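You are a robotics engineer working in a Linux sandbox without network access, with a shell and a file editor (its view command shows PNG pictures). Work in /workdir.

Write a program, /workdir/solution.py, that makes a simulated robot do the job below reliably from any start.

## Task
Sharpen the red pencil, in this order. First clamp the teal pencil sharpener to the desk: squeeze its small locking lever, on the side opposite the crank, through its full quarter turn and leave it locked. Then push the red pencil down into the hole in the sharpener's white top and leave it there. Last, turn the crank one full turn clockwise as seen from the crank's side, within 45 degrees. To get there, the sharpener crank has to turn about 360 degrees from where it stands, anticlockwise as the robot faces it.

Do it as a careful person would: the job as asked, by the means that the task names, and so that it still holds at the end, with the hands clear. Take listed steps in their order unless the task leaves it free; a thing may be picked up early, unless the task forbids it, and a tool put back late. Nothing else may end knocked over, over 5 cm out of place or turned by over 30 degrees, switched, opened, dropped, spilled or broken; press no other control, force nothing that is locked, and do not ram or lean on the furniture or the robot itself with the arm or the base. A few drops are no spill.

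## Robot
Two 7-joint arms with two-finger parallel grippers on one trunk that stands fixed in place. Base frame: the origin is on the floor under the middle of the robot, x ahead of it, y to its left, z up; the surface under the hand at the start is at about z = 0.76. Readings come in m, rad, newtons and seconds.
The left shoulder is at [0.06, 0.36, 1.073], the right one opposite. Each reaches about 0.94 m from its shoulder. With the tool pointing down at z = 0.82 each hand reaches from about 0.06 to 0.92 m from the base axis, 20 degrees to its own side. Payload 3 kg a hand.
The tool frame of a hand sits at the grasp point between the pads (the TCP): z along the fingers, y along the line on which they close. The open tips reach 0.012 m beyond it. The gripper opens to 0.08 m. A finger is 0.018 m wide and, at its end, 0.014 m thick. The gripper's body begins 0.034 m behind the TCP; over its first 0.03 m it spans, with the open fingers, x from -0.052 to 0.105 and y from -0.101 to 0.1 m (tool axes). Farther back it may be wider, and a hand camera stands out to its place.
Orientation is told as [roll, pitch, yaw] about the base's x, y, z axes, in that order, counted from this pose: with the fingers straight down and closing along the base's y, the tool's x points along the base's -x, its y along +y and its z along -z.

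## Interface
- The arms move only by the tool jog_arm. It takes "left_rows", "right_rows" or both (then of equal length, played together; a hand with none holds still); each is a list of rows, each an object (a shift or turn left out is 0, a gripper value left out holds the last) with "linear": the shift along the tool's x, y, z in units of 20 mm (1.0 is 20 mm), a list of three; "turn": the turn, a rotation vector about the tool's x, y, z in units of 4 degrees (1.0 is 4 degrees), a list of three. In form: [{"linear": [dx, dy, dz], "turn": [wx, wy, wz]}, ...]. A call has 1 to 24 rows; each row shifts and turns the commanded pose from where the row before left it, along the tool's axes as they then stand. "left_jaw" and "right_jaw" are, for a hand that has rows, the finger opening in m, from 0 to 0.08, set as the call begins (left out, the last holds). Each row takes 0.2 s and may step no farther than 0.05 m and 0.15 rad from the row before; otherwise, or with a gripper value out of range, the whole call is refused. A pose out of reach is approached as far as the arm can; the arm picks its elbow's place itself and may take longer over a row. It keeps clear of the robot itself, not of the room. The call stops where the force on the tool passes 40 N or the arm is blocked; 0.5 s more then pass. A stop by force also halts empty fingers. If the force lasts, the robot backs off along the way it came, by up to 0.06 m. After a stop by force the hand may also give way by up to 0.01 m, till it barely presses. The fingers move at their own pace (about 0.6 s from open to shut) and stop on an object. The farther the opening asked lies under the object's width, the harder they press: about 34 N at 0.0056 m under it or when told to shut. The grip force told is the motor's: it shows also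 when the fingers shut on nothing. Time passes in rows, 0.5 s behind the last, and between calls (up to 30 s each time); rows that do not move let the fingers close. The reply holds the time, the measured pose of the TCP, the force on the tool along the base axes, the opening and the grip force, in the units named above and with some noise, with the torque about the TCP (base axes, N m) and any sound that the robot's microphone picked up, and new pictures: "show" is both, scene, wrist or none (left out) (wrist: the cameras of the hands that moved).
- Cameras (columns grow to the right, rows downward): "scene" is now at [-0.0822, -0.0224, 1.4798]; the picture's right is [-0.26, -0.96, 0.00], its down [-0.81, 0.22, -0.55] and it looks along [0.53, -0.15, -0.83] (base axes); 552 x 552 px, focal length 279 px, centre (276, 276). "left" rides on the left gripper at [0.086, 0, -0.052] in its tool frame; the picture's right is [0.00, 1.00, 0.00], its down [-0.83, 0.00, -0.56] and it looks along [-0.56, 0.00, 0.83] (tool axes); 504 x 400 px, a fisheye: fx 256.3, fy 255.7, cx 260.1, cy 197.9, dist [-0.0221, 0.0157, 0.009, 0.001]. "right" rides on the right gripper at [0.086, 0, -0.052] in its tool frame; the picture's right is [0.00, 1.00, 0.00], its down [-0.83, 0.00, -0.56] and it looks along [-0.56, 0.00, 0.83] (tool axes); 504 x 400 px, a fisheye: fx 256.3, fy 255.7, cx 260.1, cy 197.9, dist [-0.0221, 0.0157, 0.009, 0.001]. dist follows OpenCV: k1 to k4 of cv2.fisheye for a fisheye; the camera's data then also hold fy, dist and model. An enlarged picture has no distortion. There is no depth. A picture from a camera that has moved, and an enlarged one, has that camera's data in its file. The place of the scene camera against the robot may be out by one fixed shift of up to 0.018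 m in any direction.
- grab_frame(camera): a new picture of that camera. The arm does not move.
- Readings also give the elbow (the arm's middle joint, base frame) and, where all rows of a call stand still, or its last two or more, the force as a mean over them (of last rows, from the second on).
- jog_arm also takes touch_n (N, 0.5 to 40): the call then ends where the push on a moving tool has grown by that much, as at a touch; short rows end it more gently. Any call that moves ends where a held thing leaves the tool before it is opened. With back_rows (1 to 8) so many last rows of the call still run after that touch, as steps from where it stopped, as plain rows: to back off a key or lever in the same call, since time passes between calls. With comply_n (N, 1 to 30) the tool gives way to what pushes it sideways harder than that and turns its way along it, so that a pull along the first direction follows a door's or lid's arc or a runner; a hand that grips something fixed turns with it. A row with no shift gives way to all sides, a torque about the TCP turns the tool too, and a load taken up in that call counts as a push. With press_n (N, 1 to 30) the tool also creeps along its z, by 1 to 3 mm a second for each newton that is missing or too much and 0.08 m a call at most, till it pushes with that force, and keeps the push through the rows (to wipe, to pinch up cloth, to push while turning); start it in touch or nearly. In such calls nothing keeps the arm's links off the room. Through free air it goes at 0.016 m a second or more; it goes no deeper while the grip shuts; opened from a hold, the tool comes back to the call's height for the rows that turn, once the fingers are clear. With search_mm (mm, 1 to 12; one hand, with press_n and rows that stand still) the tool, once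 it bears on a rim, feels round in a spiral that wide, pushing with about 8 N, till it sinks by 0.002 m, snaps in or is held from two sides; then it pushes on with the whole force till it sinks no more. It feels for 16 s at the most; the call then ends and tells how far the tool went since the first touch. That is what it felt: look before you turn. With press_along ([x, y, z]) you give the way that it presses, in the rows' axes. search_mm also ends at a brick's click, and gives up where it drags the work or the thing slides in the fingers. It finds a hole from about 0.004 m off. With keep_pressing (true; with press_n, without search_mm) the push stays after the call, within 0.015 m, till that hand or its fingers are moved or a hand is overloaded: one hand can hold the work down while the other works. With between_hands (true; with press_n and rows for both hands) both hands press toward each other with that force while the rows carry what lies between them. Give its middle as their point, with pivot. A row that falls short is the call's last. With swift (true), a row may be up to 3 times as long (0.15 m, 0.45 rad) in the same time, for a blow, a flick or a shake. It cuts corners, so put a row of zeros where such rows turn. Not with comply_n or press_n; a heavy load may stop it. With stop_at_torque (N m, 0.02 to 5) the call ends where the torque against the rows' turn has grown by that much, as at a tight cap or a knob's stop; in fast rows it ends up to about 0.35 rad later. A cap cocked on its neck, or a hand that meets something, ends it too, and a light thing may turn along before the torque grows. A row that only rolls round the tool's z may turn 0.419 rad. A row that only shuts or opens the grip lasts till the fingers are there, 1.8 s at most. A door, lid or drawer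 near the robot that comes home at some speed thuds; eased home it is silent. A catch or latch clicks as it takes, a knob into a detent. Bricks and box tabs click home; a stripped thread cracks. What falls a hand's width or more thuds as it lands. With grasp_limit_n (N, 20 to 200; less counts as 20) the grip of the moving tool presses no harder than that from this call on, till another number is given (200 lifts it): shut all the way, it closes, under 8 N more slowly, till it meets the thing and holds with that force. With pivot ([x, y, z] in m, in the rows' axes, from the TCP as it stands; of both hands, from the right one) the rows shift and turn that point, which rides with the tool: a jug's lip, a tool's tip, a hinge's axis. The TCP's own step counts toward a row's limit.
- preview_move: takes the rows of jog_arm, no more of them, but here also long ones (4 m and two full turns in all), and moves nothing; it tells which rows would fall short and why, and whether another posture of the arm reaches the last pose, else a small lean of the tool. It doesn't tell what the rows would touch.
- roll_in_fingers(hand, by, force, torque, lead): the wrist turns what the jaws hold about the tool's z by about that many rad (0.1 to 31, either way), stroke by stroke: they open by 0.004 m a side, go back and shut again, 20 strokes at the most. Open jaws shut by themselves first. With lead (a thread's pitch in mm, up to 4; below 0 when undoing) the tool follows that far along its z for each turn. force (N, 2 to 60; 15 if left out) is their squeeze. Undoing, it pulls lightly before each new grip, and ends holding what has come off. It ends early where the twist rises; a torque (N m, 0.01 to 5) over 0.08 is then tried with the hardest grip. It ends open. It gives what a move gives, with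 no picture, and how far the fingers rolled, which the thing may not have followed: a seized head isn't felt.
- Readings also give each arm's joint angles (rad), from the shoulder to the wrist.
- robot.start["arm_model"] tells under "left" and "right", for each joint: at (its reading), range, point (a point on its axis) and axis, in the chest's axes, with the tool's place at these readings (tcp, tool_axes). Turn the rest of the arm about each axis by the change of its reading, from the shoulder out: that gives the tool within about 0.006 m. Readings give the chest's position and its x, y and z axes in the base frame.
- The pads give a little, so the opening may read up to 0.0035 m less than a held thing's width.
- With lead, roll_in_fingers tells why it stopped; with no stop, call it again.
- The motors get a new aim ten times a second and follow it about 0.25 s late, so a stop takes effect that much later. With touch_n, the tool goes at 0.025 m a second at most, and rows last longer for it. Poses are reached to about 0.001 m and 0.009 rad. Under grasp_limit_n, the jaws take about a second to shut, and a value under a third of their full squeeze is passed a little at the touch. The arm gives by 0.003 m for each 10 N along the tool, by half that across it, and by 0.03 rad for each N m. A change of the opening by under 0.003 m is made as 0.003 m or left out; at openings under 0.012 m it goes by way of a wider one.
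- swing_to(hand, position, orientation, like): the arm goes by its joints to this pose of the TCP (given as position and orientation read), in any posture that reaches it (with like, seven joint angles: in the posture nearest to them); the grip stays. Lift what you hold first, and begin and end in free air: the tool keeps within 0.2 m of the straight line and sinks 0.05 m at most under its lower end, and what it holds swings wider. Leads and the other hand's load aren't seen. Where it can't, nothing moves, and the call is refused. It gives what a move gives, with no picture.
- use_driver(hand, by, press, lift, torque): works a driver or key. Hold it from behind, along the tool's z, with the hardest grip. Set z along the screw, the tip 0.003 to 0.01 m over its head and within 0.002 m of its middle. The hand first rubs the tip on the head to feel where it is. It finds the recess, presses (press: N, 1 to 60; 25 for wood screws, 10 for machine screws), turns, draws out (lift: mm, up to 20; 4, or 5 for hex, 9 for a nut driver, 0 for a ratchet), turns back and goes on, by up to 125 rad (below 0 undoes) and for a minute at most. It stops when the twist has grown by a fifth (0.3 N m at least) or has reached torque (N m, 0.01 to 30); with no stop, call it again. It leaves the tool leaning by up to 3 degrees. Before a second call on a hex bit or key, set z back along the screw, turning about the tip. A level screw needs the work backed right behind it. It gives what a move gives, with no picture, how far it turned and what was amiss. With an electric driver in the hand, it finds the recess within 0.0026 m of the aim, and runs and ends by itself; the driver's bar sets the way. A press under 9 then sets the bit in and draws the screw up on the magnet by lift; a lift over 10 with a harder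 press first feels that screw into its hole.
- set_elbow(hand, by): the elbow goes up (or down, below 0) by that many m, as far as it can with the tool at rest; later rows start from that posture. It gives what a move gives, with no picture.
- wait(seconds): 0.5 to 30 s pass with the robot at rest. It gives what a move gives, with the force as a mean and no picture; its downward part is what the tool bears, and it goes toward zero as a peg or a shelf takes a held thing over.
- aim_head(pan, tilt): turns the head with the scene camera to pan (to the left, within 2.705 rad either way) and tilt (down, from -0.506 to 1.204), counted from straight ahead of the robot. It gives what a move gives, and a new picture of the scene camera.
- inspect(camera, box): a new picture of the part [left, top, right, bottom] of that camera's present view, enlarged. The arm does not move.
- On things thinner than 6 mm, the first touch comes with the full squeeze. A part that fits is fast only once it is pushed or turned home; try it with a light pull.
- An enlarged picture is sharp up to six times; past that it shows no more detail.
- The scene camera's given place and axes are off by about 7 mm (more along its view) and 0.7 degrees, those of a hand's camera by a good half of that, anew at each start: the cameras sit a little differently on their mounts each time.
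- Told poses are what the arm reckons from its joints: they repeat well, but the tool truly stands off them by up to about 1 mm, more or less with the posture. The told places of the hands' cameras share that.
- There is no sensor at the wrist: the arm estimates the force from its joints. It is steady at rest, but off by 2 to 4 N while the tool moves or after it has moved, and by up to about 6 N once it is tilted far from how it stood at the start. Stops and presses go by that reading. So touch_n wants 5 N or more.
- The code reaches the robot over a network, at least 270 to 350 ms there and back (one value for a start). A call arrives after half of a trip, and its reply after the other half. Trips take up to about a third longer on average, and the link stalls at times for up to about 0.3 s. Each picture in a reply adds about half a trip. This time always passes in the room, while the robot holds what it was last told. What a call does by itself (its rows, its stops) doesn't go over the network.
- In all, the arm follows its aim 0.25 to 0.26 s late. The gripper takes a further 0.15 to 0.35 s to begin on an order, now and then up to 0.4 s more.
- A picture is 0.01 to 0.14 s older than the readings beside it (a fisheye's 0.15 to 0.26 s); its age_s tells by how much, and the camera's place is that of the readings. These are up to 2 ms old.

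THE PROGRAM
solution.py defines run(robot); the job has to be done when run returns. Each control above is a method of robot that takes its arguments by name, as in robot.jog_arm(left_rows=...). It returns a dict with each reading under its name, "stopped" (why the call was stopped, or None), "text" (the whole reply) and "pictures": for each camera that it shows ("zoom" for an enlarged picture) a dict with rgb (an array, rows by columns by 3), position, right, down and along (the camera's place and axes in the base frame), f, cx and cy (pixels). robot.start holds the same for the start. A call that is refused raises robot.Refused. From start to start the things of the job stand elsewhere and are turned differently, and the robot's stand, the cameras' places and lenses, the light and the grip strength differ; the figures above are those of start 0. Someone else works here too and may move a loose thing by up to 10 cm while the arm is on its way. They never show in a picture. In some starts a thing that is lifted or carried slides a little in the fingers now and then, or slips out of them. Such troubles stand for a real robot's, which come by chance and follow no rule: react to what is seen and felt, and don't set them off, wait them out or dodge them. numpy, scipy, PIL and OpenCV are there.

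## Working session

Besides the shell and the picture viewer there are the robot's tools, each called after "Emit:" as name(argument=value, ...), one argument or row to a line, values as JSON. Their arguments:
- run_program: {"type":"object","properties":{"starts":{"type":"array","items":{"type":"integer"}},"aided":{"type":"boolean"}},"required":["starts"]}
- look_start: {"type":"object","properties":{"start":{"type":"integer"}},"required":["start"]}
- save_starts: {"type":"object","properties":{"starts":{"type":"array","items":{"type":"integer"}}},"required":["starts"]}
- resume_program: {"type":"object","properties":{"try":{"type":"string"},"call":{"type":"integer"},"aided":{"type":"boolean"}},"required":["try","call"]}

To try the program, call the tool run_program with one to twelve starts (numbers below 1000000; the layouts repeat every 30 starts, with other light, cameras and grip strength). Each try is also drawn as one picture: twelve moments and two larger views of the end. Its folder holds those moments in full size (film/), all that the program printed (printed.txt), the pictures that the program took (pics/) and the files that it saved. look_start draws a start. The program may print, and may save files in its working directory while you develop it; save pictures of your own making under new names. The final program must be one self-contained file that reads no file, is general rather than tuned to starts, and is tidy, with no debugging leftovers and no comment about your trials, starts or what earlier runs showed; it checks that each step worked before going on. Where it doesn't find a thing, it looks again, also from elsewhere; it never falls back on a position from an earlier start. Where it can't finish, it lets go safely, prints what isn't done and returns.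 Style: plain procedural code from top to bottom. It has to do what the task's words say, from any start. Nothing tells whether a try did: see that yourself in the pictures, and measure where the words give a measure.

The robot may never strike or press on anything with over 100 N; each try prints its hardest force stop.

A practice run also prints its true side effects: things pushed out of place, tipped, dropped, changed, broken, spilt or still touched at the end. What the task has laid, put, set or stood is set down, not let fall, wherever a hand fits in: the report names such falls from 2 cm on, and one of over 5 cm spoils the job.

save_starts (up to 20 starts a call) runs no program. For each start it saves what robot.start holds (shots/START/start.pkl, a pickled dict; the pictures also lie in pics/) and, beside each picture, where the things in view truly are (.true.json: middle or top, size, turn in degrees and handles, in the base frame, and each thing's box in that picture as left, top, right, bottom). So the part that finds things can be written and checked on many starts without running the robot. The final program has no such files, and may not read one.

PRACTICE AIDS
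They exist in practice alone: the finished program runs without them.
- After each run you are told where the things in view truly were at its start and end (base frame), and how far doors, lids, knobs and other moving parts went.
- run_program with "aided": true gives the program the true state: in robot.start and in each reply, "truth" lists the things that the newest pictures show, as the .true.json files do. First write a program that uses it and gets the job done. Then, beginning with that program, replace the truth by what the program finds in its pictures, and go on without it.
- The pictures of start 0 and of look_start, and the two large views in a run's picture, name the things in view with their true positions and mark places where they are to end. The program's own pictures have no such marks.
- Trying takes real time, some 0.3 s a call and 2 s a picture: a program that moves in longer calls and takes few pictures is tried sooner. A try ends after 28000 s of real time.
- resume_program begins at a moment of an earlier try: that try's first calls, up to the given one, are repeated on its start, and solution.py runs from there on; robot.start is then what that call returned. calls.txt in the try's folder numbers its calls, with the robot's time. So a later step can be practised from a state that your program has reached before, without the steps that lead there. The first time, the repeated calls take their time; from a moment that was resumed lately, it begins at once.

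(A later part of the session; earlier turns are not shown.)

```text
463 measured [ 614.4  -100.19] err [ 0.4  -1.19 -0.95] lever 100 crank 1.801 q [0.46 0.4  0.52 0.65 0.62 0.49] [0.0, 0.4] [ 1.53  0.11  0.91 -4.35 -2.81 -1.03]
490 park left [0.01 0.06 0.11 0.16 0.21]
515 park right [0.01 0.06 0.11 0.16 0.2 ]
519 spot [ 615.75 -103.39] [-0.37  0.4   0.49  0.69  0.64  0.67]
Not done: clamping the sharpener, putting the pencil in, turning the crank (the sharpener can't be measured).

start 96: the program ran to its end; ended at 589 s after 280 calls; force stops 0; side effects: none; picture: runs/024_start96/film.png
truly, at the start (base frame, m): suction lever middle [0.641, 0.04, 0.803], turned to 0.0 degrees (shut 0.0, open 90.0); coloured pencil middle [0.381, 0.046, 0.763], turned 114.0 degrees; sharpener hole top [0.681, 0.06, 0.845], turned 117.0 degrees; sharpener crank middle [0.728, 0.083, 0.851], turned to 0.0 degrees (shut 0.0, open 360.0); the mystery of the old mill cover middle [0.512, 0.418, 0.804], turned to -0.0 degrees (shut 0.0, open 178.0); dial middle [0.79, -0.21, 0.808], turned to 0.0 degrees (shut 0.0, open 355.0); paperback book middle [0.512, 0.418, 0.799], turned -49.0 degrees; scribbled card middle [0.65, 0.21, 0.76], its own corners [[0.594, 0.259, 0.76], [0.633, 0.138, 0.76], [0.706, 0.161, 0.76], [0.667, 0.282, 0.76]], 100% lying open; pencil sharpener middle [0.681, 0.06, 0.82], turned 117.0 degrees; hattie and the kite cover middle [0.51, 0.416, 0.794], turned to -0.0 degrees (shut 0.0, open 178.0); paperback book middle [0.51, 0.416, 0.787], turned -49.0 degrees; rubber stamp middle [0.72, -0.32, 0.799], turned -78.0 degrees; paperback book middle [0.51, 0.416, 0.778], turned -49.0 degrees; puzzle club cover middle [0.509, 0.415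, 0.775], turned to -0.0 degrees (shut 0.0, open 178.0); paperback book middle [0.509, 0.415, 0.772], turned -48.0 degrees; reading timer middle [0.79, -0.21, 0.777], turned -90.0 degrees
truly, at the end (base frame, m): suction lever middle [0.645, 0.039, 0.782], turned to 90.0 degrees (shut 0.0, open 90.0); coloured pencil middle [0.653, 0.086, 0.919], turned 17.0 degrees; sharpener hole top [0.658, 0.087, 0.845], turned 140.0 degrees; sharpener crank middle [0.694, 0.125, 0.85], turned to 349.6 degrees (shut 0.0, open 360.0); tied bunch of flowers middle [0.376, 0.608, 0.993], turned 0.0 degrees; the mystery of the old mill cover middle [0.512, 0.418, 0.804], turned to -0.0 degrees (shut 0.0, open 178.0); paperback book middle [0.512, 0.418, 0.799], turned -49.0 degrees; hattie and the kite cover middle [0.51, 0.416, 0.794], turned to -0.0 degrees (shut 0.0, open 178.0); paperback book middle [0.51, 0.416, 0.787], turned -49.0 degrees; paperback book middle [0.51, 0.416, 0.778], turned -49.0 degrees; puzzle club cover middle [0.509, 0.415, 0.775], turned to -0.0 degrees (shut 0.0, open 178.0); paperback book middle [0.509, 0.415, 0.772], turned -48.0 degrees; coloured pencil middle [0.43, -0.551, 0.763], turned 90.0 degrees; the lilac summer cover middle [0.508, 0.414, 0.769], turned to -0.0 degrees (shut 0.0, open 178.0); coloured pencil middle [0.5, -0.501, 0.763], turned 90.0 degrees; paperback book middle [0.507, 0.414, 0.764], turned -49.0 degrees
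truly, parts that move: suction lever turns from 0 (shut) to 90 (open) degrees: 0 at the start, 0 to 90 on the way, 90 at the end; sharpener crank turns from 0 (shut) to 360 (open) degrees: 0 at the start, 0 to 349.8 on the way, 349.6 at the end; the mystery of the old mill cover turns from 0 (shut) to 178 (open) degrees: -0 at the start, -0 to -0 on the way, -0 at the end; dial turns from 0 (shut) to 355 (open) degrees: 0 at the start, 0 to 0 on the way, 0 at the end; hattie and the kite cover turns from 0 (shut) to 178 (open) degrees: -0 at the start, -0 to -0 on the way, -0 at the end; puzzle club cover turns from 0 (shut) to 178 (open) degrees: -0 at the start, -0 to -0 on the way, -0 at the end; the lilac summer cover turns from 0 (shut) to 178 (open) degrees: -0 at the start, -0 to -0 on the way, -0 at the end; the secret orchard cover turns from 0 (shut) to 178 (open) degrees: -0 at the start, -0 to -0 on the way, -0 at the end
7 0.15 3.2  0.29]
415 swing left [-0.35 -0.82  0.4   2.61  0.3   1.32 -0.14] [ 0.11 -0.75  0.04  2.62  0.03  1.27  0.13]
417 over hole scene 0.8046255 [ -8.91 -28.66 -13.45] 120 119.5
417 stands [-0.01  0.1  -1.4 ] 0.1164 [([0.66, 0.081, 0.919], 108.0, 83)]
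417 crank left False 0 
427 arrived left [ 0.26  0.64 -0.12  1.67  0.95  1.01 -2.84] [-0.12  0.18 -0.3 ]
434 stroke z[-0.52 -0.38 -0.77] yaw-130 0.001563  0.0134 0.0133 [6.7, 0.9, 2.5] [90.0, 24.3, ([0.658, 0.087, 0.82], 140.0, 0)]
444 stroke z[-0.62 -0.26 -0.74] yaw-130 0.1273  0.0134 0.0135 [8.2, -1.0, 2.4] [90.0, 61.8, ([0.658, 0.087, 0.82], 140.0, 0)]
454 stroke z[-0.62 -0.01 -0.79] yaw-130 0.2079  0.0133 0.0133 [1.3, 4.3, 2.3] [90.0, 90.8, ([0.658, 0.087, 0.82], 140.0, 0)]
464 stroke z[-0.17 -0.01 -0.98] yaw-130 0.219  0.013 0.013 [1.7, 0.9, 1.0] [90.0, 121.3, ([0.658, 0.087, 0.82], 139.0, 0)]
474 stroke z[-0.52  0.16 -0.84] yaw-130 0.3656  0.0134 0.0134 [-0.1, 3.1, 3.1] [90.0, 146.7, ([0.658, 0.087, 0.82], 139.0, 0)]
483 stroke z[-0.41 -0.17 -0.9 ] yaw-130 0.2987  0.0133 0.0133 [-3.5, 4.2, 1.9] [90.0, 174.3, ([0.659, 0.087, 0.82], 139.0, 0)]
492 stroke z[-0.52  0.06 -0.86] yaw-130 0.4346 desk0.3 0.0133 0.0133 [-1.5, 3.8, -1.0] [90.0, 206.9, ([0.659, 0.087, 0.82], 139.0, 0)]
501 stroke z[-0.52 -0.07 -0.85] yaw-130 0.09928  0.0133 0.0134 [4.3, 1.4, -2.8] [90.0, 236.3, ([0.659, 0.087, 0.82], 139.0, 0)]
511 stroke z[-0.52 -0.01 -0.86] yaw-130 0.1319  0.0133 0.0133 [3.5, 1.5, -1.7] [90.0, 266.3, ([0.659, 0.087, 0.82], 139.0, 0)]
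520 stroke z[-0.52 -0.23 -0.83] yaw-130 0.1252  0.0133 0.0133 [6.2, -0.6, -1.7] [90.0, 294.8, ([0.658, 0.087, 0.82], 139.0, 0)]
530 stroke z[-0.52 -0.28 -0.81] yaw-130 0.133  0.0133 0.0133 [5.0, -1.0, 1.5] [90.0, 322.3, ([0.658, 0.087, 0.82], 140.0, 0)]
538 stroke z[-0.52 -0.38 -0.77] yaw-130 0.07659  0.0133 0.0133 [6.5, -2.5, 8.0] [90.0, 349.7, ([0.658, 0.087, 0.82], 140.0, 0)]
546 park left [0.01 0.06 0.11 0.16 0.21]
560 park left [0.01 0.06 0.11 0.26 0.21]
574 park right [0.01 0.06 0.11 0.21 0.27]
580 swing right [ 0.6  -0.94 -0.62  2.59 -0.49  1.4   0.28] [-0.11 -0.75 -0.06  2.62 -0.05  1.27 -0.14]
582 measured [657.24  86.42] err [-0.76 -0.58 -0.46] lever 90.13 crank 352.5 q [0.71 0.69 0.76 0.79 0.8  0.83] [90.0, 349.6] [-1.33 -2.45 -0.41  0.15  3.48  0.44]
582 over hole scene 0.8087356 [ -8.88 -28.39 -13.37] 109.5 109
582 stands [-0.13  1.12 -1.57] 0.1058 [([0.653, 0.086, 0.919], 17.0, 87)]
Done: the sharpener is clamped, the pencil is in and the crank has made its turn.

start 103: the program ran to its end; ended at 523 s after 257 calls; force stops 0; side effects: none; picture: runs/024_start103/film.png
truly, at the start (base frame, m): suction lever middle [0.648, -0.025, 0.803], turned to 0.0 degrees (shut 0.0, open 90.0); coloured pencil middle [0.426, -0.163, 0.763], turned 82.0 degrees; sharpener hole top [0.603, -0.021, 0.845], turned -95.0 degrees; sharpener crank middle [0.551, -0.016, 0.851], turned to 0.0 degrees (shut 0.0, open 360.0); scribbled card middle [0.6, 0.21, 0.76], its own corners [[0.544, 0.259, 0.76], [0.583, 0.138, 0.76], [0.656, 0.161, 0.76], [0.617, 0.282, 0.76]], 100% lying open; the mystery of the old mill cover middle [0.462, 0.418, 0.804], turned to -0.0 degrees (shut 0.0, open 178.0); paperback book middle [0.462, 0.418, 0.799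], turned -49.0 degrees; hattie and the kite cover middle [0.46, 0.416, 0.794], turned to -0.0 degrees (shut 0.0, open 178.0); house drawing middle [0.77, 0.39, 0.76], its own corners [[0.696, 0.495, 0.76], [0.696, 0.285, 0.76], [0.844, 0.285, 0.761], [0.844, 0.495, 0.76]], 100% lying open; paperback book middle [0.46, 0.416, 0.787], turned -49.0 degrees; paperback book middle [0.46, 0.416, 0.778], turned -49.0 degrees; pencil sharpener middle [0.603, -0.021, 0.82], turned -95.0 degrees; puzzle club cover middle [0.459, 0.415, 0.775], turned to -0.0 degrees (shut 0.0, open 178.0); rubber stamp middle [0.67, -0.32, 0.799], turned -78.0 degrees; paperback book middle [0.459, 0.415, 0.772], turned -48.0 degrees; the lilac summer cover middle [0.458, 0.414, 0.769], turned to -0.0 degrees (shut 0.0, open 178.0)
truly, at the end (base frame, m): suction lever middle [0.601, 0.014, 0.782], turned to 90.0 degrees (shut 0.0, open 90.0); coloured pencil middle [0.565, -0.019, 0.919], turned 42.0 degrees; sharpener hole top [0.564, -0.019, 0.845], turned -74.0 degrees; sharpener crank middle [0.513, -0.031, 0.85], turned to 353.5 degrees (shut 0.0, open 360.0); tied bunch of flowers middle [0.326, 0.608, 0.993], turned 0.0 degrees; the mystery of the old mill cover middle [0.462, 0.418, 0.804], turned to -0.0 degrees (shut 0.0, open 178.0); paperback book middle [0.462, 0.418, 0.799], turned -49.0 degrees; hattie and the kite cover middle [0.46, 0.416, 0.794], turned to -0.0 degrees (shut 0.0, open 178.0); paperback book middle [0.46, 0.416, 0.787], turned -49.0 degrees; paperback book middle [0.46, 0.416, 0.778], turned -49.0 degrees; puzzle club cover middle [0.459, 0.415, 0.775], turned to -0.0 degrees (shut 0.0, open 178.0); paperback book middle [0.459, 0.415, 0.772], turned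 -48.0 degrees; coloured pencil middle [0.45, -0.501, 0.763], turned 90.0 degrees; the lilac summer cover middle [0.458, 0.414, 0.769], turned to -0.0 degrees (shut 0.0, open 178.0); paperback book middle [0.457, 0.414, 0.764], turned -49.0 degrees; coloured pencil middle [0.38, -0.551, 0.763], turned 90.0 degrees
truly, parts that move: suction lever turns from 0 (shut) to 90 (open) degrees: 0 at the start, 0 to 90 on the way, 90 at the end; sharpener crank turns from 0 (shut) to 360 (open) degrees: 0 at the start, -0.4 to 354.1 on the way, 353.5 at the end; the mystery of the old mill cover turns from 0 (shut) to 178 (open) degrees: -0 at the start, -0 to -0 on the way, -0 at the end; hattie and the kite cover turns from 0 (shut) to 178 (open) degrees: -0 at the start, -0 to -0 on the way, -0 at the end; puzzle club cover turns from 0 (shut) to 178 (open) degrees: -0 at the start, -0 to -0 on the way, -0 at the end; the lilac summer cover turns from 0 (shut) to 178 (open) degrees: -0 at the start, -0 to -0 on the way, -0 at the end; dial turns from 0 (shut) to 355 (open) degrees: 0 at the start, 0 to 0 on the way, 0 at the end; desk lamp switch slides from 0 (shut) to 2 (open) mm: -0 at the start, -0 to -0 on the way, -0 at the end
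.22]
351 swing left [-0.96 -1.17  0.78  2.55  0.7   1.61 -0.55] [-0.03 -0.76  0.16  2.62  0.11  1.28  0.05]
354 over hole scene 0.65975773 [ -5.99 -13.89  -5.3 ] 121.5 121
354 stands [ 0.03  0.89 -1.72] 0.1175 [([0.565, -0.019, 0.919], 42.0, 90)]
354 crank left True 0.02401 
363 arrived left [ 0.56  0.66  0.52  1.72 -0.96  1.56 -1.6 ] [0.12 0.01 0.45]
372 stroke z[-0.5  -0.56 -0.66] yaw-165 0.001179  0.0135 0.0133 [0.7, 1.5, 5.4] [90.0, 27.7, ([0.564, -0.019, 0.82], -73.0, 0)]
382 stroke z[-0.5  -0.28 -0.82] yaw-165 0.1593  0.0133 0.0133 [1.0, 1.1, 3.0] [90.0, 61.4, ([0.564, -0.019, 0.82], -73.0, 0)]
392 stroke z[-0.64 -0.01 -0.77] yaw-165 0.2183  0.0135 0.0135 [1.5, -1.1, 3.3] [90.0, 91.1, ([0.564, -0.019, 0.82], -74.0, 0)]
403 stroke z[-0.64  0.19 -0.74] yaw-165 0.242  0.0133 0.0133 [1.0, -1.2, 3.9] [90.0, 120.2, ([0.564, -0.019, 0.82], -74.0, 0)]
412 stroke z[-0.64  0.14 -0.75] yaw-165 0.1845  0.0133 0.0135 [3.5, -4.0, 2.6] [90.0, 150.7, ([0.564, -0.019, 0.82], -74.0, 0)]
420 stroke z[-0.64  0.05 -0.76] yaw-165 0.1385  0.0133 0.0135 [2.9, -3.5, -0.6] [90.0, 181.4, ([0.564, -0.019, 0.82], -74.0, 0)]
429 stroke z[-0.64  0.06 -0.76] yaw-165 0.1098  0.0133 0.0135 [5.7, -4.7, -2.4] [90.0, 208.9, ([0.564, -0.019, 0.82], -74.0, 0)]
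438 stroke z[-0.64  0.15 -0.75] yaw-165 0.1304  0.0135 0.0135 [1.9, -2.7, -2.8] [90.0, 239.2, ([0.564, -0.019, 0.82], -75.0, 0)]
447 stroke z[-0.64 -0.01 -0.77] yaw-165 0.07386  0.0135 0.0135 [5.1, 0.1, -1.9] [90.0, 268.5, ([0.564, -0.019, 0.82], -75.0, 0)]
456 stroke z[-0.64 -0.21 -0.74] yaw-165 0.1185  0.0133 0.0135 [2.1, 1.9, -1.6] [90.0, 298.9, ([0.564, -0.019, 0.82], -74.0, 0)]
464 stroke z[-0.64 -0.44 -0.63] yaw-165 0.128  0.0133 0.0133 [0.0, 1.1, -3.6] [90.0, 326.0, ([0.564, -0.019, 0.82], -74.0, 0)]
473 stroke z[-0.64 -0.51 -0.57] yaw-165 0.07024  0.0133 0.0133 [-1.2, 3.5, 6.5] [90.0, 354.0, ([0.564, -0.019, 0.82], -74.0, 0)]
480 park left [0.05 0.38 0.18 0.36 0.28]
496 park left [0.02 0.06 0.12 0.51 0.24]
510 park right [0.08 0.08 0.19 0.75 0.38]
515 swing right [ 0.36 -0.83 -0.45  2.6  -0.33  1.33  0.12] [-0.14 -0.75 -0.04  2.61 -0.03  1.27 -0.16]
516 measured [564.03 -19.52] err [ 0.03 -0.52 -2.68] lever 95.78 crank 359.6 q [0.57 0.57 0.64 0.73 0.67 0.61] [90.0, 353.5] [-2.36 -4.81 -1.66 -2.84 -5.42 -1.89]
516 over hole scene 0.6572492 [ -5.9  -13.92  -5.21] 121 120.5
516 stands [ 0.03  0.84 -1.71] 0.117 [([0.565, -0.019, 0.919], 42.0, 90)]
Done: the sharpener is clamped, the pencil is in and the crank has made its turn.

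start 111: the program ran to its end; ended at 660 s after 315 calls; force stops 1, the hardest at 40 N; side effects: none; picture: runs/024_start111/film.png
truly, at the start (base frame, m): suction lever middle [0.688, 0.111, 0.803], turned to 0.0 degrees (shut 0.0, open 90.0); coloured pencil middle [0.335, -0.021, 0.763], turned 86.0 degrees; sharpener hole top [0.643, 0.109, 0.845], turned -87.0 degrees; sharpener crank middle [0.591, 0.107, 0.851], turned to 0.0 degrees (shut 0.0, open 360.0); the mystery of the old mill cover middle [0.462, 0.468, 0.804], turned to -0.0 degrees (shut 0.0, open 178.0); paperback book middle [0.462, 0.468, 0.799], turned -49.0 degrees; hattie and the kite cover middle [0.46, 0.466, 0.794], turned to -0.0 degrees (shut 0.0, open 178.0); paperback book middle [0.46, 0.466, 0.787], turned -49.0 degrees; scribbled card middle [0.6, 0.26, 0.76], its own corners [[0.544, 0.309, 0.76], [0.583, 0.188, 0.76], [0.656, 0.211, 0.76], [0.617, 0.332, 0.76]], 100% lying open; paperback book middle [0.46, 0.466, 0.778], turned -49.0 degrees; tied bunch of flowers middle [0.326, 0.658, 0.993], turned 0.0 degrees; puzzle club cover middle [0.459, 0.465, 0.775], turned to -0.0 degrees (shut 0.0, open 178.0); paperback book middle [0.459, 0.465, 0.772], turned -48.0 degrees; pencil sharpener middle [0.643, 0.109, 0.82], turned -87.0 degrees; the lilac summer cover middle [0.458, 0.464, 0.769], turned to -0.0 degrees (shut 0.0, open 178.0); paperback book middle [0.457, 0.464, 0.764], turned -49.0 degrees
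truly, at the end (base frame, m): suction lever middle [0.633, 0.149, 0.782], turned to 90.0 degrees (shut 0.0, open 90.0); coloured pencil middle [0.598, 0.11, 0.919], turned -7.0 degrees; sharpener hole top [0.603, 0.109, 0.845], turned -61.0 degrees; sharpener crank middle [0.554, 0.092, 0.849], turned to 339.5 degrees (shut 0.0, open 360.0); the mystery of the old mill cover middle [0.462, 0.468, 0.804], turned to -0.0 degrees (shut 0.0, open 178.0); coloured pencil middle [0.45, -0.451, 0.763], turned 90.0 degrees; coloured pencil middle [0.38, -0.501, 0.763], turned 90.0 degrees; paperback book middle [0.462, 0.468, 0.799], turned -49.0 degrees; hattie and the kite cover middle [0.46, 0.466, 0.794], turned to -0.0 degrees (shut 0.0, open 178.0); tied bunch of flowers middle [0.326, 0.658, 0.993], turned 0.0 degrees; paperback book middle [0.46, 0.466, 0.787], turned -49.0 degrees; paperback book middle [0.46, 0.466, 0.778], turned -49.0 degrees; puzzle club cover middle [0.459, 0.465, 0.775], turned to -0.0 degrees (shut 0.0, open 178.0); paperback book middle [0.459, 0.465, 0.772], turned -48.0 degrees; the lilac summer cover middle [0.458, 0.464, 0.769], turned to -0.0 degrees (shut 0.0, open 178.0); paperback book middle [0.457, 0.464, 0.764], turned -49.0 degrees
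truly, parts that move: suction lever turns from 0 (shut) to 90 (open) degrees: 0 at the start, 0 to 90 on the way, 90 at the end; sharpener crank turns from 0 (shut) to 360 (open) degrees: 0 at the start, -0.1 to 339.9 on the way, 339.5 at the end; the mystery of the old mill cover turns from 0 (shut) to 178 (open) degrees: -0 at the start, -0 to -0 on the way, -0 at the end; hattie and the kite cover turns from 0 (shut) to 178 (open) degrees: -0 at the start, -0 to -0 on the way, -0 at the end; puzzle club cover turns from 0 (shut) to 178 (open) degrees: -0 at the start, -0 to -0 on the way, -0 at the end; the lilac summer cover turns from 0 (shut) to 178 (open) degrees: -0 at the start, -0 to -0 on the way, -0 at the end; winding key turns from 0 (shut) to 1440 (open) degrees: -0 at the start, -0 to -0 on the way, -0 at the end; music box lid turns from 0 (shut) to 100 (open) degrees: -0 at the start, -0 to -0 on the way, -0 at the end
 park left [0.01 0.06 0.11 0.17 0.21]
488 over hole scene 0.6798121 [  9.54 -12.06   7.65] 118 117.5
488 stands [ 0.09 -0.58 -2.51] 0.1143 [([0.604, 0.107, 0.919], 95.0, 87)]
488 crank right False 0.007948 
496 arrived right [ 0.39  0.48  0.25  1.97  0.92  0.78 -0.57] [-0.12  0.39  0.56]
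504 stroke z[-0.05 -0.66 -0.75] yaw28 0.002126  0.0128 0.0128 [-2.0, 5.1, 2.8] [90.0, 29.9, ([0.603, 0.111, 0.82], -63.0, 0)]
514 stroke z[-0.05 -0.34 -0.94] yaw28 0.1514  0.0128 0.0128 [-3.8, 3.2, 2.1] [90.0, 58.7, ([0.604, 0.111, 0.82], -63.0, 0)]
525 stroke z[-0.05 -0.01 -1.  ] yaw28 0.2114  0.0132 0.0132 [-2.2, 1.2, 1.9] [90.0, 93.6, ([0.604, 0.11, 0.82], -63.0, 0)]
535 stroke z[-0.17 -0.01 -0.98] yaw28 0.1579  0.0132 0.0132 [-1.4, 3.7, 7.2] [90.0, 124.0, ([0.604, 0.11, 0.82], -62.0, 0)]
545 stroke z[-0.41  0.17 -0.9 ] yaw28 0.224  0.0132 0.0132 [0.7, -1.6, 5.3] [90.0, 143.0, ([0.603, 0.11, 0.82], -62.0, 0)]
554 stroke z[-0.41  0.07 -0.91] yaw28 0.07938  0.0136 0.0136 [3.2, -1.6, 1.2] [90.0, 174.7, ([0.603, 0.11, 0.82], -63.0, 0)]
563 stroke z[-0.41  0.06 -0.91] yaw28 0.04068  0.0136 0.0136 [1.8, -3.1, -0.5] [90.0, 203.1, ([0.603, 0.11, 0.82], -63.0, 0)]
572 stroke z[-0.41 -0.07 -0.91] yaw28 0.007641  0.0132 0.0132 [1.5, -0.8, -2.0] [90.0, 233.0, ([0.603, 0.11, 0.82], -63.0, 0)]
582 stroke z[-0.41 -0.01 -0.91] yaw28 0.1291  0.0132 0.0132 [4.4, 1.4, -2.2] [90.0, 262.0, ([0.603, 0.11, 0.82], -63.0, 0)]
592 stroke z[-0.41 -0.24 -0.88] yaw28 0.07255  0.0132 0.0132 [2.1, 5.7, 0.0] [90.0, 290.1, ([0.603, 0.11, 0.82], -63.0, 0)]
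601 stroke z[-0.41 -0.51 -0.76] yaw28 0.0575  0.0132 0.0132 [-0.8, 7.6, 1.5] [90.0, 315.6, ([0.603, 0.11, 0.82], -62.0, 0)]
611 stroke z[-0.41 -0.6  -0.69] yaw28 0.07972  0.0128 0.0132 [-5.1, 9.6, 15.1] [90.0, 339.7, ([0.603, 0.109, 0.82], -62.0, 0)]
618 park right [0.3  0.31 0.34 0.69 0.78]
623 swing right [-2.42  1.    2.46  2.57 -0.56  1.47  0.37] [-1.91  1.46  2.3   2.51 -0.9   1.88  0.75]
634 park left [0.02 0.06 0.13 0.76 0.29]
646 park right [0.03 0.12 0.13 0.29 1.54]
651 swing right [-1.91  1.47  2.29  2.51 -0.9   1.88  0.74] [-1.91  1.46  2.3   2.51 -0.9   1.88  0.75]
652 measured [603.78 109.4 ] err [ 0.78  0.4  -3.32] lever 97.53 crank 348.1 q [0.71 0.75 0.79 0.77 0.76 0.76] [90.0, 339.5] [ 1.09 -0.51  1.91  0.34  4.49  0.78]
652 over hole scene 0.6651875 [  8.73 -12.3    6.82] 109.5 109
652 stands [-0.08  0.47 -2.02] 0.1058 [([0.598, 0.11, 0.919], -7.0, 87)]
Done: the sharpener is clamped, the pencil is in and the crank has made its turn.

start 117: the program ran to its end; ended at 583 s after 283 calls; force stops 1, the hardest at 40 N; side effects: none; picture: runs/024_start117/film.png
truly, at the start (base frame, m): suction lever middle [0.619, 0.02, 0.803], turned to 0.0 degrees (shut 0.0, open 90.0); coloured pencil middle [0.31, -0.078, 0.763], turned 61.0 degrees; sharpener hole top [0.653, -0.009, 0.845], turned 49.0 degrees; sharpener crank middle [0.692, -0.043, 0.851], turned to 0.0 degrees (shut 0.0, open 360.0); rubber stamp middle [0.72, -0.27, 0.799], turned -78.0 degrees; reading record card middle [0.61, -0.345, 0.76], turned -90.0 degrees; pencil sharpener middle [0.653, -0.009, 0.82], turned 49.0 degrees; dial middle [0.79, -0.16, 0.808], turned to 0.0 degrees (shut 0.0, open 355.0); coloured pencil middle [0.5, -0.451, 0.763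], turned 90.0 degrees; scribbled card middle [0.65, 0.26, 0.76], its own corners [[0.594, 0.309, 0.76], [0.633, 0.188, 0.76], [0.706, 0.211, 0.76], [0.667, 0.332, 0.76]], 100% lying open; reading timer middle [0.79, -0.16, 0.777], turned -90.0 degrees; shavings tray middle [0.646, -0.017, 0.789], turned 49.0 degrees; notepad middle [0.61, -0.49, 0.764], turned -88.0 degrees; ink pad middle [0.784, -0.37, 0.767], turned 0.0 degrees; coin middle [0.73, -0.46, 0.761], turned 0.0 degrees; coloured pencil middle [0.43, -0.501, 0.763], turned 90.0 degrees
truly, at the end (base frame, m): suction lever middle [0.578, 0.021, 0.782], turned to 90.0 degrees (shut 0.0, open 90.0); coloured pencil middle [0.612, -0.009, 0.919], turned -11.0 degrees; sharpener hole top [0.617, -0.01, 0.845], turned 26.0 degrees; sharpener crank middle [0.641, -0.056, 0.851], turned to 362.5 degrees (shut 0.0, open 360.0); coloured pencil middle [0.43, -0.501, 0.763], turned 90.0 degrees; tied bunch of flowers middle [0.376, 0.658, 0.993], turned 0.0 degrees; the mystery of the old mill cover middle [0.512, 0.468, 0.804], turned to -0.0 degrees (shut 0.0, open 178.0); coloured pencil middle [0.5, -0.451, 0.763], turned 90.0 degrees; paperback book middle [0.512, 0.468, 0.799], turned -49.0 degrees; hattie and the kite cover middle [0.51, 0.466, 0.794], turned to -0.0 degrees (shut 0.0, open 178.0); paperback book middle [0.51, 0.466, 0.787], turned -49.0 degrees; paperback book middle [0.51, 0.466, 0.778], turned -49.0 degrees; puzzle club cover middle [0.509, 0.465, 0.775], turned to -0.0 degrees (shut 0.0, open 178.0); paperback book middle [0.509, 0.465, 0.772], turned -48.0 degrees; the lilac summer cover middle [0.508, 0.464, 0.769], turned to -0.0 degrees (shut 0.0, open 178.0); paperback book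 middle [0.507, 0.464, 0.764], turned -49.0 degrees
truly, parts that move: suction lever turns from 0 (shut) to 90 (open) degrees: 0 at the start, 0 to 90 on the way, 90 at the end; sharpener crank turns from 0 (shut) to 360 (open) degrees: 0 at the start, 0 to 362.5 on the way, 362.5 at the end; dial turns from 0 (shut) to 355 (open) degrees: 0 at the start, 0 to 0 on the way, 0 at the end; the mystery of the old mill cover turns from 0 (shut) to 178 (open) degrees: -0 at the start, -0 to -0 on the way, -0 at the end; hattie and the kite cover turns from 0 (shut) to 178 (open) degrees: -0 at the start, -0 to -0 on the way, -0 at the end; puzzle club cover turns from 0 (shut) to 178 (open) degrees: -0 at the start, -0 to -0 on the way, -0 at the end; the lilac summer cover turns from 0 (shut) to 178 (open) degrees: -0 at the start, -0 to -0 on the way, -0 at the end; desk lamp switch slides from 0 (shut) to 2 (open) mm: -0 at the start, -0 to -0 on the way, -0 at the end
, -0.011, 0.92], 78.0, 89)]
410 in 0.03895 [-0.8, -0.6, 9.9] [([0.617, -0.011, 0.919], 73.0, 89)]
415 park left [0.01 0.06 0.11 0.16 0.21]
420 over hole scene 0.7701366 [-7.9  -5.68 -8.08] 116 115.5
420 stands [-0.   -0.24 -1.88] 0.1122 [([0.616, -0.014, 0.919], 69.0, 87)]
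420 crank right True 8.157e-06 
428 arrived right [0.12 0.6  0.12 1.79 1.06 1.04 0.46] [-0.32 -0.22 -0.53]
436 stroke z[-0.77  0.22 -0.6 ] yaw-64 0.0004626  0.0133 0.0135 [-3.3, -2.5, 0.7] [90.0, 30.5, ([0.617, -0.01, 0.82], 27.0, 0)]
446 stroke z[-0.77  0.29 -0.58] yaw-64 0.08705  0.0133 0.0135 [-1.2, 1.7, 4.0] [90.0, 60.7, ([0.617, -0.01, 0.82], 27.0, 0)]
455 stroke z[-0.64  0.38 -0.67] yaw-64 0.1769  0.0133 0.0133 [4.0, 1.7, 3.8] [90.0, 90.3, ([0.617, -0.01, 0.82], 26.0, 0)]
464 stroke z[-0.64  0.37 -0.67] yaw-64 0.2531  0.0133 0.0133 [4.6, 2.6, 3.0] [90.0, 122.7, ([0.617, -0.01, 0.82], 26.0, 0)]
473 stroke z[-0.64  0.13 -0.75] yaw-64 0.3137 room0.2 0.0133 0.0133 [5.3, 5.1, 2.6] [90.0, 151.7, ([0.617, -0.01, 0.82], 26.0, 0)]
481 stroke z[-0.64  0.04 -0.77] yaw-64 0.2292  0.0133 0.0133 [4.6, 3.0, 0.1] [90.0, 179.5, ([0.617, -0.01, 0.82], 26.0, 0)]
489 stroke z[-0.64  0.07 -0.76] yaw-64 0.1228  0.0133 0.0135 [4.2, 4.7, -1.9] [90.0, 213.2, ([0.617, -0.01, 0.82], 26.0, 0)]
498 stroke z[-0.64  0.15 -0.75] yaw-64 0.1332  0.0133 0.0133 [1.6, 1.0, -1.7] [90.0, 240.4, ([0.617, -0.01, 0.82], 26.0, 0)]
508 stroke z[-0.64  0.19 -0.74] yaw-64 0.1417  0.0133 0.0133 [-0.1, 1.2, -2.3] [90.0, 271.3, ([0.617, -0.01, 0.82], 26.0, 0)]
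517 stroke z[-0.77  0.16 -0.62] yaw-64 0.1611  0.0133 0.0133 [-6.5, -1.7, 1.2] [90.0, 300.2, ([0.617, -0.01, 0.82], 26.0, 0)]
526 stroke z[-0.77  0.11 -0.63] yaw-64 0.1258  0.0133 0.0135 [-2.6, -2.3, -1.4] [90.0, 334.8, ([0.617, -0.01, 0.82], 26.0, 0)]
535 stroke z[-0.77  0.03 -0.64] yaw-64 0.06753  0.0133 0.0135 [-4.6, 0.8, 3.8] [90.0, 362.4, ([0.617, -0.01, 0.82], 26.0, 0)]
541 park right [0.01 0.35 0.11 0.16 0.21]
555 park left [0.01 0.06 0.11 0.27 0.22]
569 park right [0.03 0.06 0.12 0.37 0.28]
574 swing right [ 0.29 -0.8  -0.39  2.59 -0.28  1.33  0.08] [-0.15 -0.75 -0.03  2.61 -0.02  1.27 -0.16]
576 measured [616.93 -10.29] err [-0.07 -0.29  0.06] lever 89.15 crank 365.5 q [0.81 0.82 0.8  0.78 0.75 0.76] [90.0, 362.5] [-1.55 -0.11 -1.12 -4.1  -0.48 -2.68]
576 over hole scene 0.768249 [-7.88 -5.2  -8.06] 106 105.5
576 stands [ 0.01  0.43 -1.9 ] 0.1022 [([0.612, -0.009, 0.919], -11.0, 94)]
Done: the sharpener is clamped, the pencil is in and the crank has made its turn.

start 93: the program ran to its end; ended at 420 s after 228 calls; force stops 1, the hardest at 40 N; side effects: none; picture: runs/024_start93/film.png
truly, at the start (base frame, m): suction lever middle [0.627, -0.045, 0.803], turned to 0.0 degrees (shut 0.0, open 90.0); coloured pencil middle [0.39, 0.052, 0.763], turned -156.0 degrees; sharpener hole top [0.658, -0.013, 0.845], turned 136.0 degrees; sharpener crank middle [0.694, 0.024, 0.851], turned to 0.0 degrees (shut 0.0, open 360.0); scribbled card middle [0.65, 0.21, 0.76], its own corners [[0.594, 0.259, 0.76], [0.633, 0.138, 0.76], [0.706, 0.161, 0.76], [0.667, 0.282, 0.76]], 100% lying open; pencil sharpener middle [0.658, -0.013, 0.82], turned 136.0 degrees; shavings tray middle [0.666, -0.021, 0.789], turned 136.0 degrees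; rubber stamp middle [0.72, -0.32, 0.799], turned -78.0 degrees; the mystery of the old mill cover middle [0.512, 0.418, 0.804], turned to -0.0 degrees (shut 0.0, open 178.0); reading record card middle [0.61, -0.395, 0.76], turned -90.0 degrees; paperback book middle [0.512, 0.418, 0.799], turned -49.0 degrees; hattie and the kite cover middle [0.51, 0.416, 0.794], turned to -0.0 degrees (shut 0.0, open 178.0); paperback book middle [0.51, 0.416, 0.787], turned -49.0 degrees; dial middle [0.79, -0.21, 0.808], turned to 0.0 degrees (shut 0.0, open 355.0); paperback book middle [0.51, 0.416, 0.778], turned -49.0 degrees; puzzle club cover middle [0.509, 0.415, 0.775], turned to -0.0 degrees (shut 0.0, open 178.0)
truly, at the end (base frame, m): suction lever middle [0.647, -0.061, 0.782], turned to 90.0 degrees (shut 0.0, open 90.0); coloured pencil middle [0.662, -0.013, 0.919], turned -106.0 degrees; sharpener hole top [0.662, -0.014, 0.845], turned 137.0 degrees; sharpener crank middle [0.7, 0.022, 0.85], turned to 350.5 degrees (shut 0.0, open 360.0); tied bunch of flowers middle [0.376, 0.608, 0.993], turned 0.0 degrees; the mystery of the old mill cover middle [0.512, 0.418, 0.804], turned to -0.0 degrees (shut 0.0, open 178.0); paperback book middle [0.512, 0.418, 0.799], turned -49.0 degrees; hattie and the kite cover middle [0.51, 0.416, 0.794], turned to -0.0 degrees (shut 0.0, open 178.0); paperback book middle [0.51, 0.416, 0.787], turned -49.0 degrees; paperback book middle [0.51, 0.416, 0.778], turned -49.0 degrees; puzzle club cover middle [0.509, 0.415, 0.775], turned to -0.0 degrees (shut 0.0, open 178.0); coloured pencil middle [0.43, -0.551, 0.763], turned 90.0 degrees; paperback book middle [0.509, 0.415, 0.772], turned -48.0 degrees; coloured pencil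 middle [0.5, -0.501, 0.763], turned 90.0 degrees; the lilac summer cover middle [0.508, 0.414, 0.769], turned to -0.0 degrees (shut 0.0, open 178.0); paperback book middle [0.507, 0.414, 0.764], turned -49.0 degrees
truly, parts that move: suction lever turns from 0 (shut) to 90 (open) degrees: 0 at the start, 0 to 90 on the way, 90 at the end; sharpener crank turns from 0 (shut) to 360 (open) degrees: 0 at the start, -3.1 to 350.6 on the way, 350.5 at the end; the mystery of the old mill cover turns from 0 (shut) to 178 (open) degrees: -0 at the start, -0 to -0 on the way, -0 at the end; hattie and the kite cover turns from 0 (shut) to 178 (open) degrees: -0 at the start, -0 to -0 on the way, -0 at the end; dial turns from 0 (shut) to 355 (open) degrees: 0 at the start, 0 to 0 on the way, 0 at the end; puzzle club cover turns from 0 (shut) to 178 (open) degrees: -0 at the start, -0 to -0 on the way, -0 at the end; the lilac summer cover turns from 0 (shut) to 178 (open) degrees: -0 at the start, -0 to -0 on the way, -0 at the end; desk lamp switch slides from 0 (shut) to 2 (open) mm: -0 at the start, -0 to -0 on the way, -0 at the end
left [-0.79 -1.04  0.7   2.57  0.59  1.5  -0.43] [ 0.04 -0.76  0.09  2.62  0.07  1.28  0.09]
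258 over hole scene 0.7141589 [-2.42 28.84 -3.27] 120.5 120
258 stands [ 0.    0.04 -0.23] 0.117 [([0.663, -0.012, 0.919], -93.0, 91)]
258 crank left False 0 
268 arrived left [ 0.23  0.74  0.1   1.52  0.82  0.92 -2.67] [-0.63 -0.81 -0.27]
276 stroke z[-0.52 -0.38 -0.77] yaw-133 0.001039  0.0133 0.0133 [-0.1, -1.1, 5.2] [90.0, 24.8, ([0.662, -0.014, 0.82], 137.0, 0)]
284 stroke z[-0.52 -0.29 -0.81] yaw-133 0.07283  0.0133 0.0133 [3.1, -1.8, 2.0] [90.0, 58.4, ([0.662, -0.014, 0.82], 137.0, 0)]
294 stroke z[-0.52 -0.01 -0.86] yaw-133 0.2068  0.0133 0.0133 [0.4, -1.1, 0.5] [90.0, 86.5, ([0.662, -0.014, 0.82], 137.0, 0)]
303 stroke z[-0.17 -0.01 -0.98] yaw-133 0.1854  0.013 0.013 [0.0, 2.7, 0.6] [90.0, 116.4, ([0.662, -0.014, 0.82], 137.0, 0)]
313 stroke z[-0.41  0.17 -0.9 ] yaw-133 0.2405  0.0133 0.0133 [-3.2, -0.8, -1.1] [90.0, 145.6, ([0.662, -0.014, 0.82], 137.0, 0)]
321 stroke z[-0.41 -0.17 -0.9 ] yaw-133 0.1692 desk0.2 0.0133 0.0133 [-3.6, 1.6, -0.2] [90.0, 174.4, ([0.662, -0.014, 0.82], 137.0, 0)]
329 stroke z[-0.41 -0.19 -0.89] yaw-133 0.2117 shpB0.2 0.0133 0.0133 [-1.1, 1.2, -3.4] [90.0, 206.0, ([0.662, -0.014, 0.82], 137.0, 0)]
337 stroke z[-0.52 -0.07 -0.85] yaw-133 0.235  0.0133 0.0133 [0.1, -1.8, -3.4] [90.0, 236.1, ([0.662, -0.014, 0.82], 137.0, 0)]
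346 stroke z[-0.52 -0.01 -0.86] yaw-133 0.507 elb0.4 0.0133 0.0133 [2.4, -0.7, -2.8] [90.0, 264.4, ([0.662, -0.014, 0.82], 137.0, 0)]
355 stroke z[-0.52 -0.23 -0.83] yaw-133 0.07958  0.0133 0.0133 [0.8, 1.1, -4.1] [90.0, 293.1, ([0.662, -0.014, 0.82], 137.0, 0)]
364 stroke z[-0.52 -0.28 -0.81] yaw-133 0.1338  0.0133 0.0133 [3.7, -2.8, 2.2] [90.0, 321.5, ([0.662, -0.014, 0.82], 137.0, 0)]
373 stroke z[-0.52 -0.37 -0.77] yaw-133 0.08119  0.0133 0.0133 [4.8, -3.1, 7.3] [90.0, 350.6, ([0.662, -0.014, 0.82], 137.0, 0)]
380 park left [0.01 0.06 0.11 0.16 0.21]
393 park left [0.01 0.06 0.11 0.18 0.21]
406 park right [0.01 0.06 0.11 0.23 0.24]
411 swing right [ 0.56 -0.92 -0.59  2.6  -0.46  1.39  0.26] [-0.11 -0.75 -0.06  2.62 -0.04  1.27 -0.14]
413 measured [662.26 -13.76] err [0.26 0.24 0.1 ] lever 87.57 crank 351.3 q [0.75 0.72 0.8  0.86 0.82 0.81] [90.0, 350.5] [ 2.37  0.17  2.06  2.81 -0.33  1.83]
413 over hole scene 0.71378624 [-2.46 28.85 -3.31] 120.5 120
413 stands [-0.01 -0.67 -0.72] 0.117 [([0.662, -0.013, 0.919], -106.0, 90)]
Done: the sharpener is clamped, the pencil is in and the crank has made its turn.

start 95: the program ran to its end; ended at 446 s after 226 calls; force stops 0; side effects: none; picture: runs/024_start95/film.png
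truly, at the start (base frame, m): suction lever middle [0.646, 0.038, 0.803], turned to 0.0 degrees (shut 0.0, open 90.0); coloured pencil middle [0.283, 0.0, 0.763], turned 117.0 degrees; sharpener hole top [0.609, 0.013, 0.845], turned -56.0 degrees; sharpener crank middle [0.566, -0.016, 0.851], turned to 0.0 degrees (shut 0.0, open 360.0); scribbled card middle [0.6, 0.26, 0.76], its own corners [[0.544, 0.309, 0.76], [0.583, 0.188, 0.76], [0.656, 0.211, 0.76], [0.617, 0.332, 0.76]], 100% lying open; pencil sharpener middle [0.609, 0.013, 0.82], turned -56.0 degrees; the mystery of the old mill cover middle [0.462, 0.468, 0.804], turned to -0.0 degrees (shut 0.0, open 178.0); paperback book middle [0.462, 0.468, 0.799], turned -49.0 degrees; hattie and the kite cover middle [0.46, 0.466, 0.794], turned to -0.0 degrees (shut 0.0, open 178.0); paperback book middle [0.46, 0.466, 0.787], turned -49.0 degrees; paperback book middle [0.46, 0.466, 0.778], turned -49.0 degrees; puzzle club cover middle [0.459, 0.465, 0.775], turned to -0.0 degrees (shut 0.0, open 178.0); paperback book middle [0.459, 0.465, 0.772], turned -48.0 degrees; shavings tray middle [0.603, 0.022, 0.789], turned -56.0 degrees; the lilac summer cover middle [0.458, 0.464, 0.769], turned to -0.0 degrees (shut 0.0, open 178.0); paperback book middle [0.457, 0.464, 0.764], turned -49.0 degrees
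truly, at the end (base frame, m): suction lever middle [0.632, 0.059, 0.782], turned to 90.0 degrees (shut 0.0, open 90.0); coloured pencil middle [0.602, 0.015, 0.919], turned 17.0 degrees; sharpener hole top [0.607, 0.016, 0.845], turned -55.0 degrees; sharpener crank middle [0.562, -0.01, 0.85], turned to 349.2 degrees (shut 0.0, open 360.0); the mystery of the old mill cover middle [0.462, 0.468, 0.804], turned to -0.0 degrees (shut 0.0, open 178.0); paperback book middle [0.462, 0.468, 0.799], turned -49.0 degrees; coloured pencil middle [0.45, -0.451, 0.763], turned 90.0 degrees; coloured pencil middle [0.38, -0.501, 0.763], turned 90.0 degrees; hattie and the kite cover middle [0.46, 0.466, 0.794], turned to -0.0 degrees (shut 0.0, open 178.0); tied bunch of flowers middle [0.326, 0.658, 0.993], turned 0.0 degrees; paperback book middle [0.46, 0.466, 0.787], turned -49.0 degrees; paperback book middle [0.46, 0.466, 0.778], turned -49.0 degrees; puzzle club cover middle [0.459, 0.465, 0.775], turned to -0.0 degrees (shut 0.0, open 178.0); paperback book middle [0.459, 0.465, 0.772], turned -48.0 degrees; the lilac summer cover middle [0.458, 0.464, 0.769], turned to -0.0 degrees (shut 0.0, open 178.0); paperback book middle [0.457, 0.464, 0.764], turned -49.0 degrees
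truly, parts that move: suction lever turns from 0 (shut) to 90 (open) degrees: 0 at the start, 0 to 90 on the way, 90 at the end; sharpener crank turns from 0 (shut) to 360 (open) degrees: 0 at the start, -1.1 to 349.4 on the way, 349.2 at the end; the mystery of the old mill cover turns from 0 (shut) to 178 (open) degrees: -0 at the start, -0 to -0 on the way, -0 at the end; hattie and the kite cover turns from 0 (shut) to 178 (open) degrees: -0 at the start, -0 to -0 on the way, -0 at the end; puzzle club cover turns from 0 (shut) to 178 (open) degrees: -0 at the start, -0 to -0 on the way, -0 at the end; the lilac summer cover turns from 0 (shut) to 178 (open) degrees: -0 at the start, -0 to -0 on the way, -0 at the end; dial turns from 0 (shut) to 355 (open) degrees: 0 at the start, 0 to 0 on the way, 0 at the end; winding key turns from 0 (shut) to 1440 (open) degrees: -0 at the start, -0 to -0 on the way, -0 at the end
68 park left [0.01 0.06 0.11 0.17 0.21]
273 swing left [ 0.6  -0.81 -0.36  2.61 -0.26  1.31  0.41] [ 0.19 -0.75 -0.03  2.62 -0.02  1.27  0.18]
274 over hole scene 0.7116582 [ 3.01 21.19  3.56] 123.5 123
274 stands [ 0.01 -0.46  1.03] 0.1198 [([0.608, 0.013, 0.919], 96.0, 87)]
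274 crank right False 0.001492 
283 arrived right [ 0.59  0.45 -0.2   1.96  0.85  1.17 -0.74] [-0.02 -0.54  0.04]
291 stroke z[ 0.07 -0.65 -0.76] yaw35 0.001638  0.0129 0.0132 [-2.2, 2.4, 4.5] [90.0, 29.1, ([0.607, 0.016, 0.82], -55.0, 0)]
301 stroke z[ 0.07 -0.33 -0.94] yaw35 0.1586  0.0129 0.0129 [-3.4, -2.6, 3.4] [90.0, 59.1, ([0.607, 0.016, 0.82], -55.0, 0)]
311 stroke z[-0.05 -0.01 -1.  ] yaw35 0.217  0.0129 0.0129 [3.0, -4.2, 5.5] [90.0, 90.0, ([0.607, 0.016, 0.82], -55.0, 0)]
322 stroke z[-0.17 -0.01 -0.98] yaw35 0.1731  0.0129 0.0129 [3.4, -1.2, 4.2] [90.0, 120.2, ([0.607, 0.016, 0.82], -55.0, 0)]
332 stroke z[-0.41  0.16 -0.9 ] yaw35 0.2202  0.0132 0.0132 [1.4, -6.9, 3.6] [90.0, 146.3, ([0.607, 0.016, 0.82], -55.0, 0)]
342 stroke z[-0.41  0.06 -0.91] yaw35 0.07408  0.0135 0.0132 [2.3, -5.3, 2.5] [90.0, 178.5, ([0.607, 0.016, 0.82], -56.0, 0)]
351 stroke z[-0.41  0.07 -0.91] yaw35 0.04072  0.0132 0.0132 [3.0, -3.4, 0.5] [90.0, 209.0, ([0.607, 0.017, 0.82], -56.0, 0)]
360 stroke z[-0.41 -0.07 -0.91] yaw35 0.001659  0.0132 0.0132 [1.4, -5.3, -0.7] [90.0, 239.4, ([0.607, 0.016, 0.82], -56.0, 0)]
370 stroke z[-0.41 -0.01 -0.91] yaw35 0.132  0.0132 0.0132 [-1.0, -2.3, 1.9] [90.0, 268.2, ([0.607, 0.016, 0.82], -56.0, 0)]
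380 stroke z[-0.41 -0.25 -0.88] yaw35 0.07284  0.0132 0.0132 [-2.3, 1.7, 1.6] [90.0, 296.8, ([0.607, 0.016, 0.82], -55.0, 0)]
390 stroke z[-0.41 -0.52 -0.75] yaw35 0.05046  0.0132 0.0132 [-3.6, 0.0, -0.3] [90.0, 324.1, ([0.607, 0.016, 0.82], -55.0, 0)]
399 stroke z[-0.41 -0.6  -0.68] yaw35 0.0745  0.0132 0.0129 [-6.4, 1.5, 15.3] [90.0, 349.4, ([0.607, 0.016, 0.82], -55.0, 0)]
406 park right [0.03 0.06 0.11 0.25 0.35]
410 swing right [-0.74 -0.84  0.45  2.6   0.34  1.34 -0.51] [-0.23 -0.75  0.04  2.61  0.03  1.27 -0.21]
421 park left [0.01 0.06 0.11 0.39 0.22]
433 park right [0.04 0.06 0.13 0.37 0.28]
439 measured [606.36  15.84] err [-0.64 -0.16 -1.67] lever 90.9 crank 355.4 q [0.69 0.67 0.68 0.67 0.62 0.64] [90.0, 349.2] [2.02 3.04 1.66 0.23 0.97 0.46]
439 over hole scene 0.6881126 [ 3.04 21.38  3.59] 114 113.5
439 stands [-0.01  0.43  1.  ] 0.1103 [([0.602, 0.015, 0.919], 17.0, 87)]
Done: the sharpener is clamped, the pencil is in and the crank has made its turn.
```

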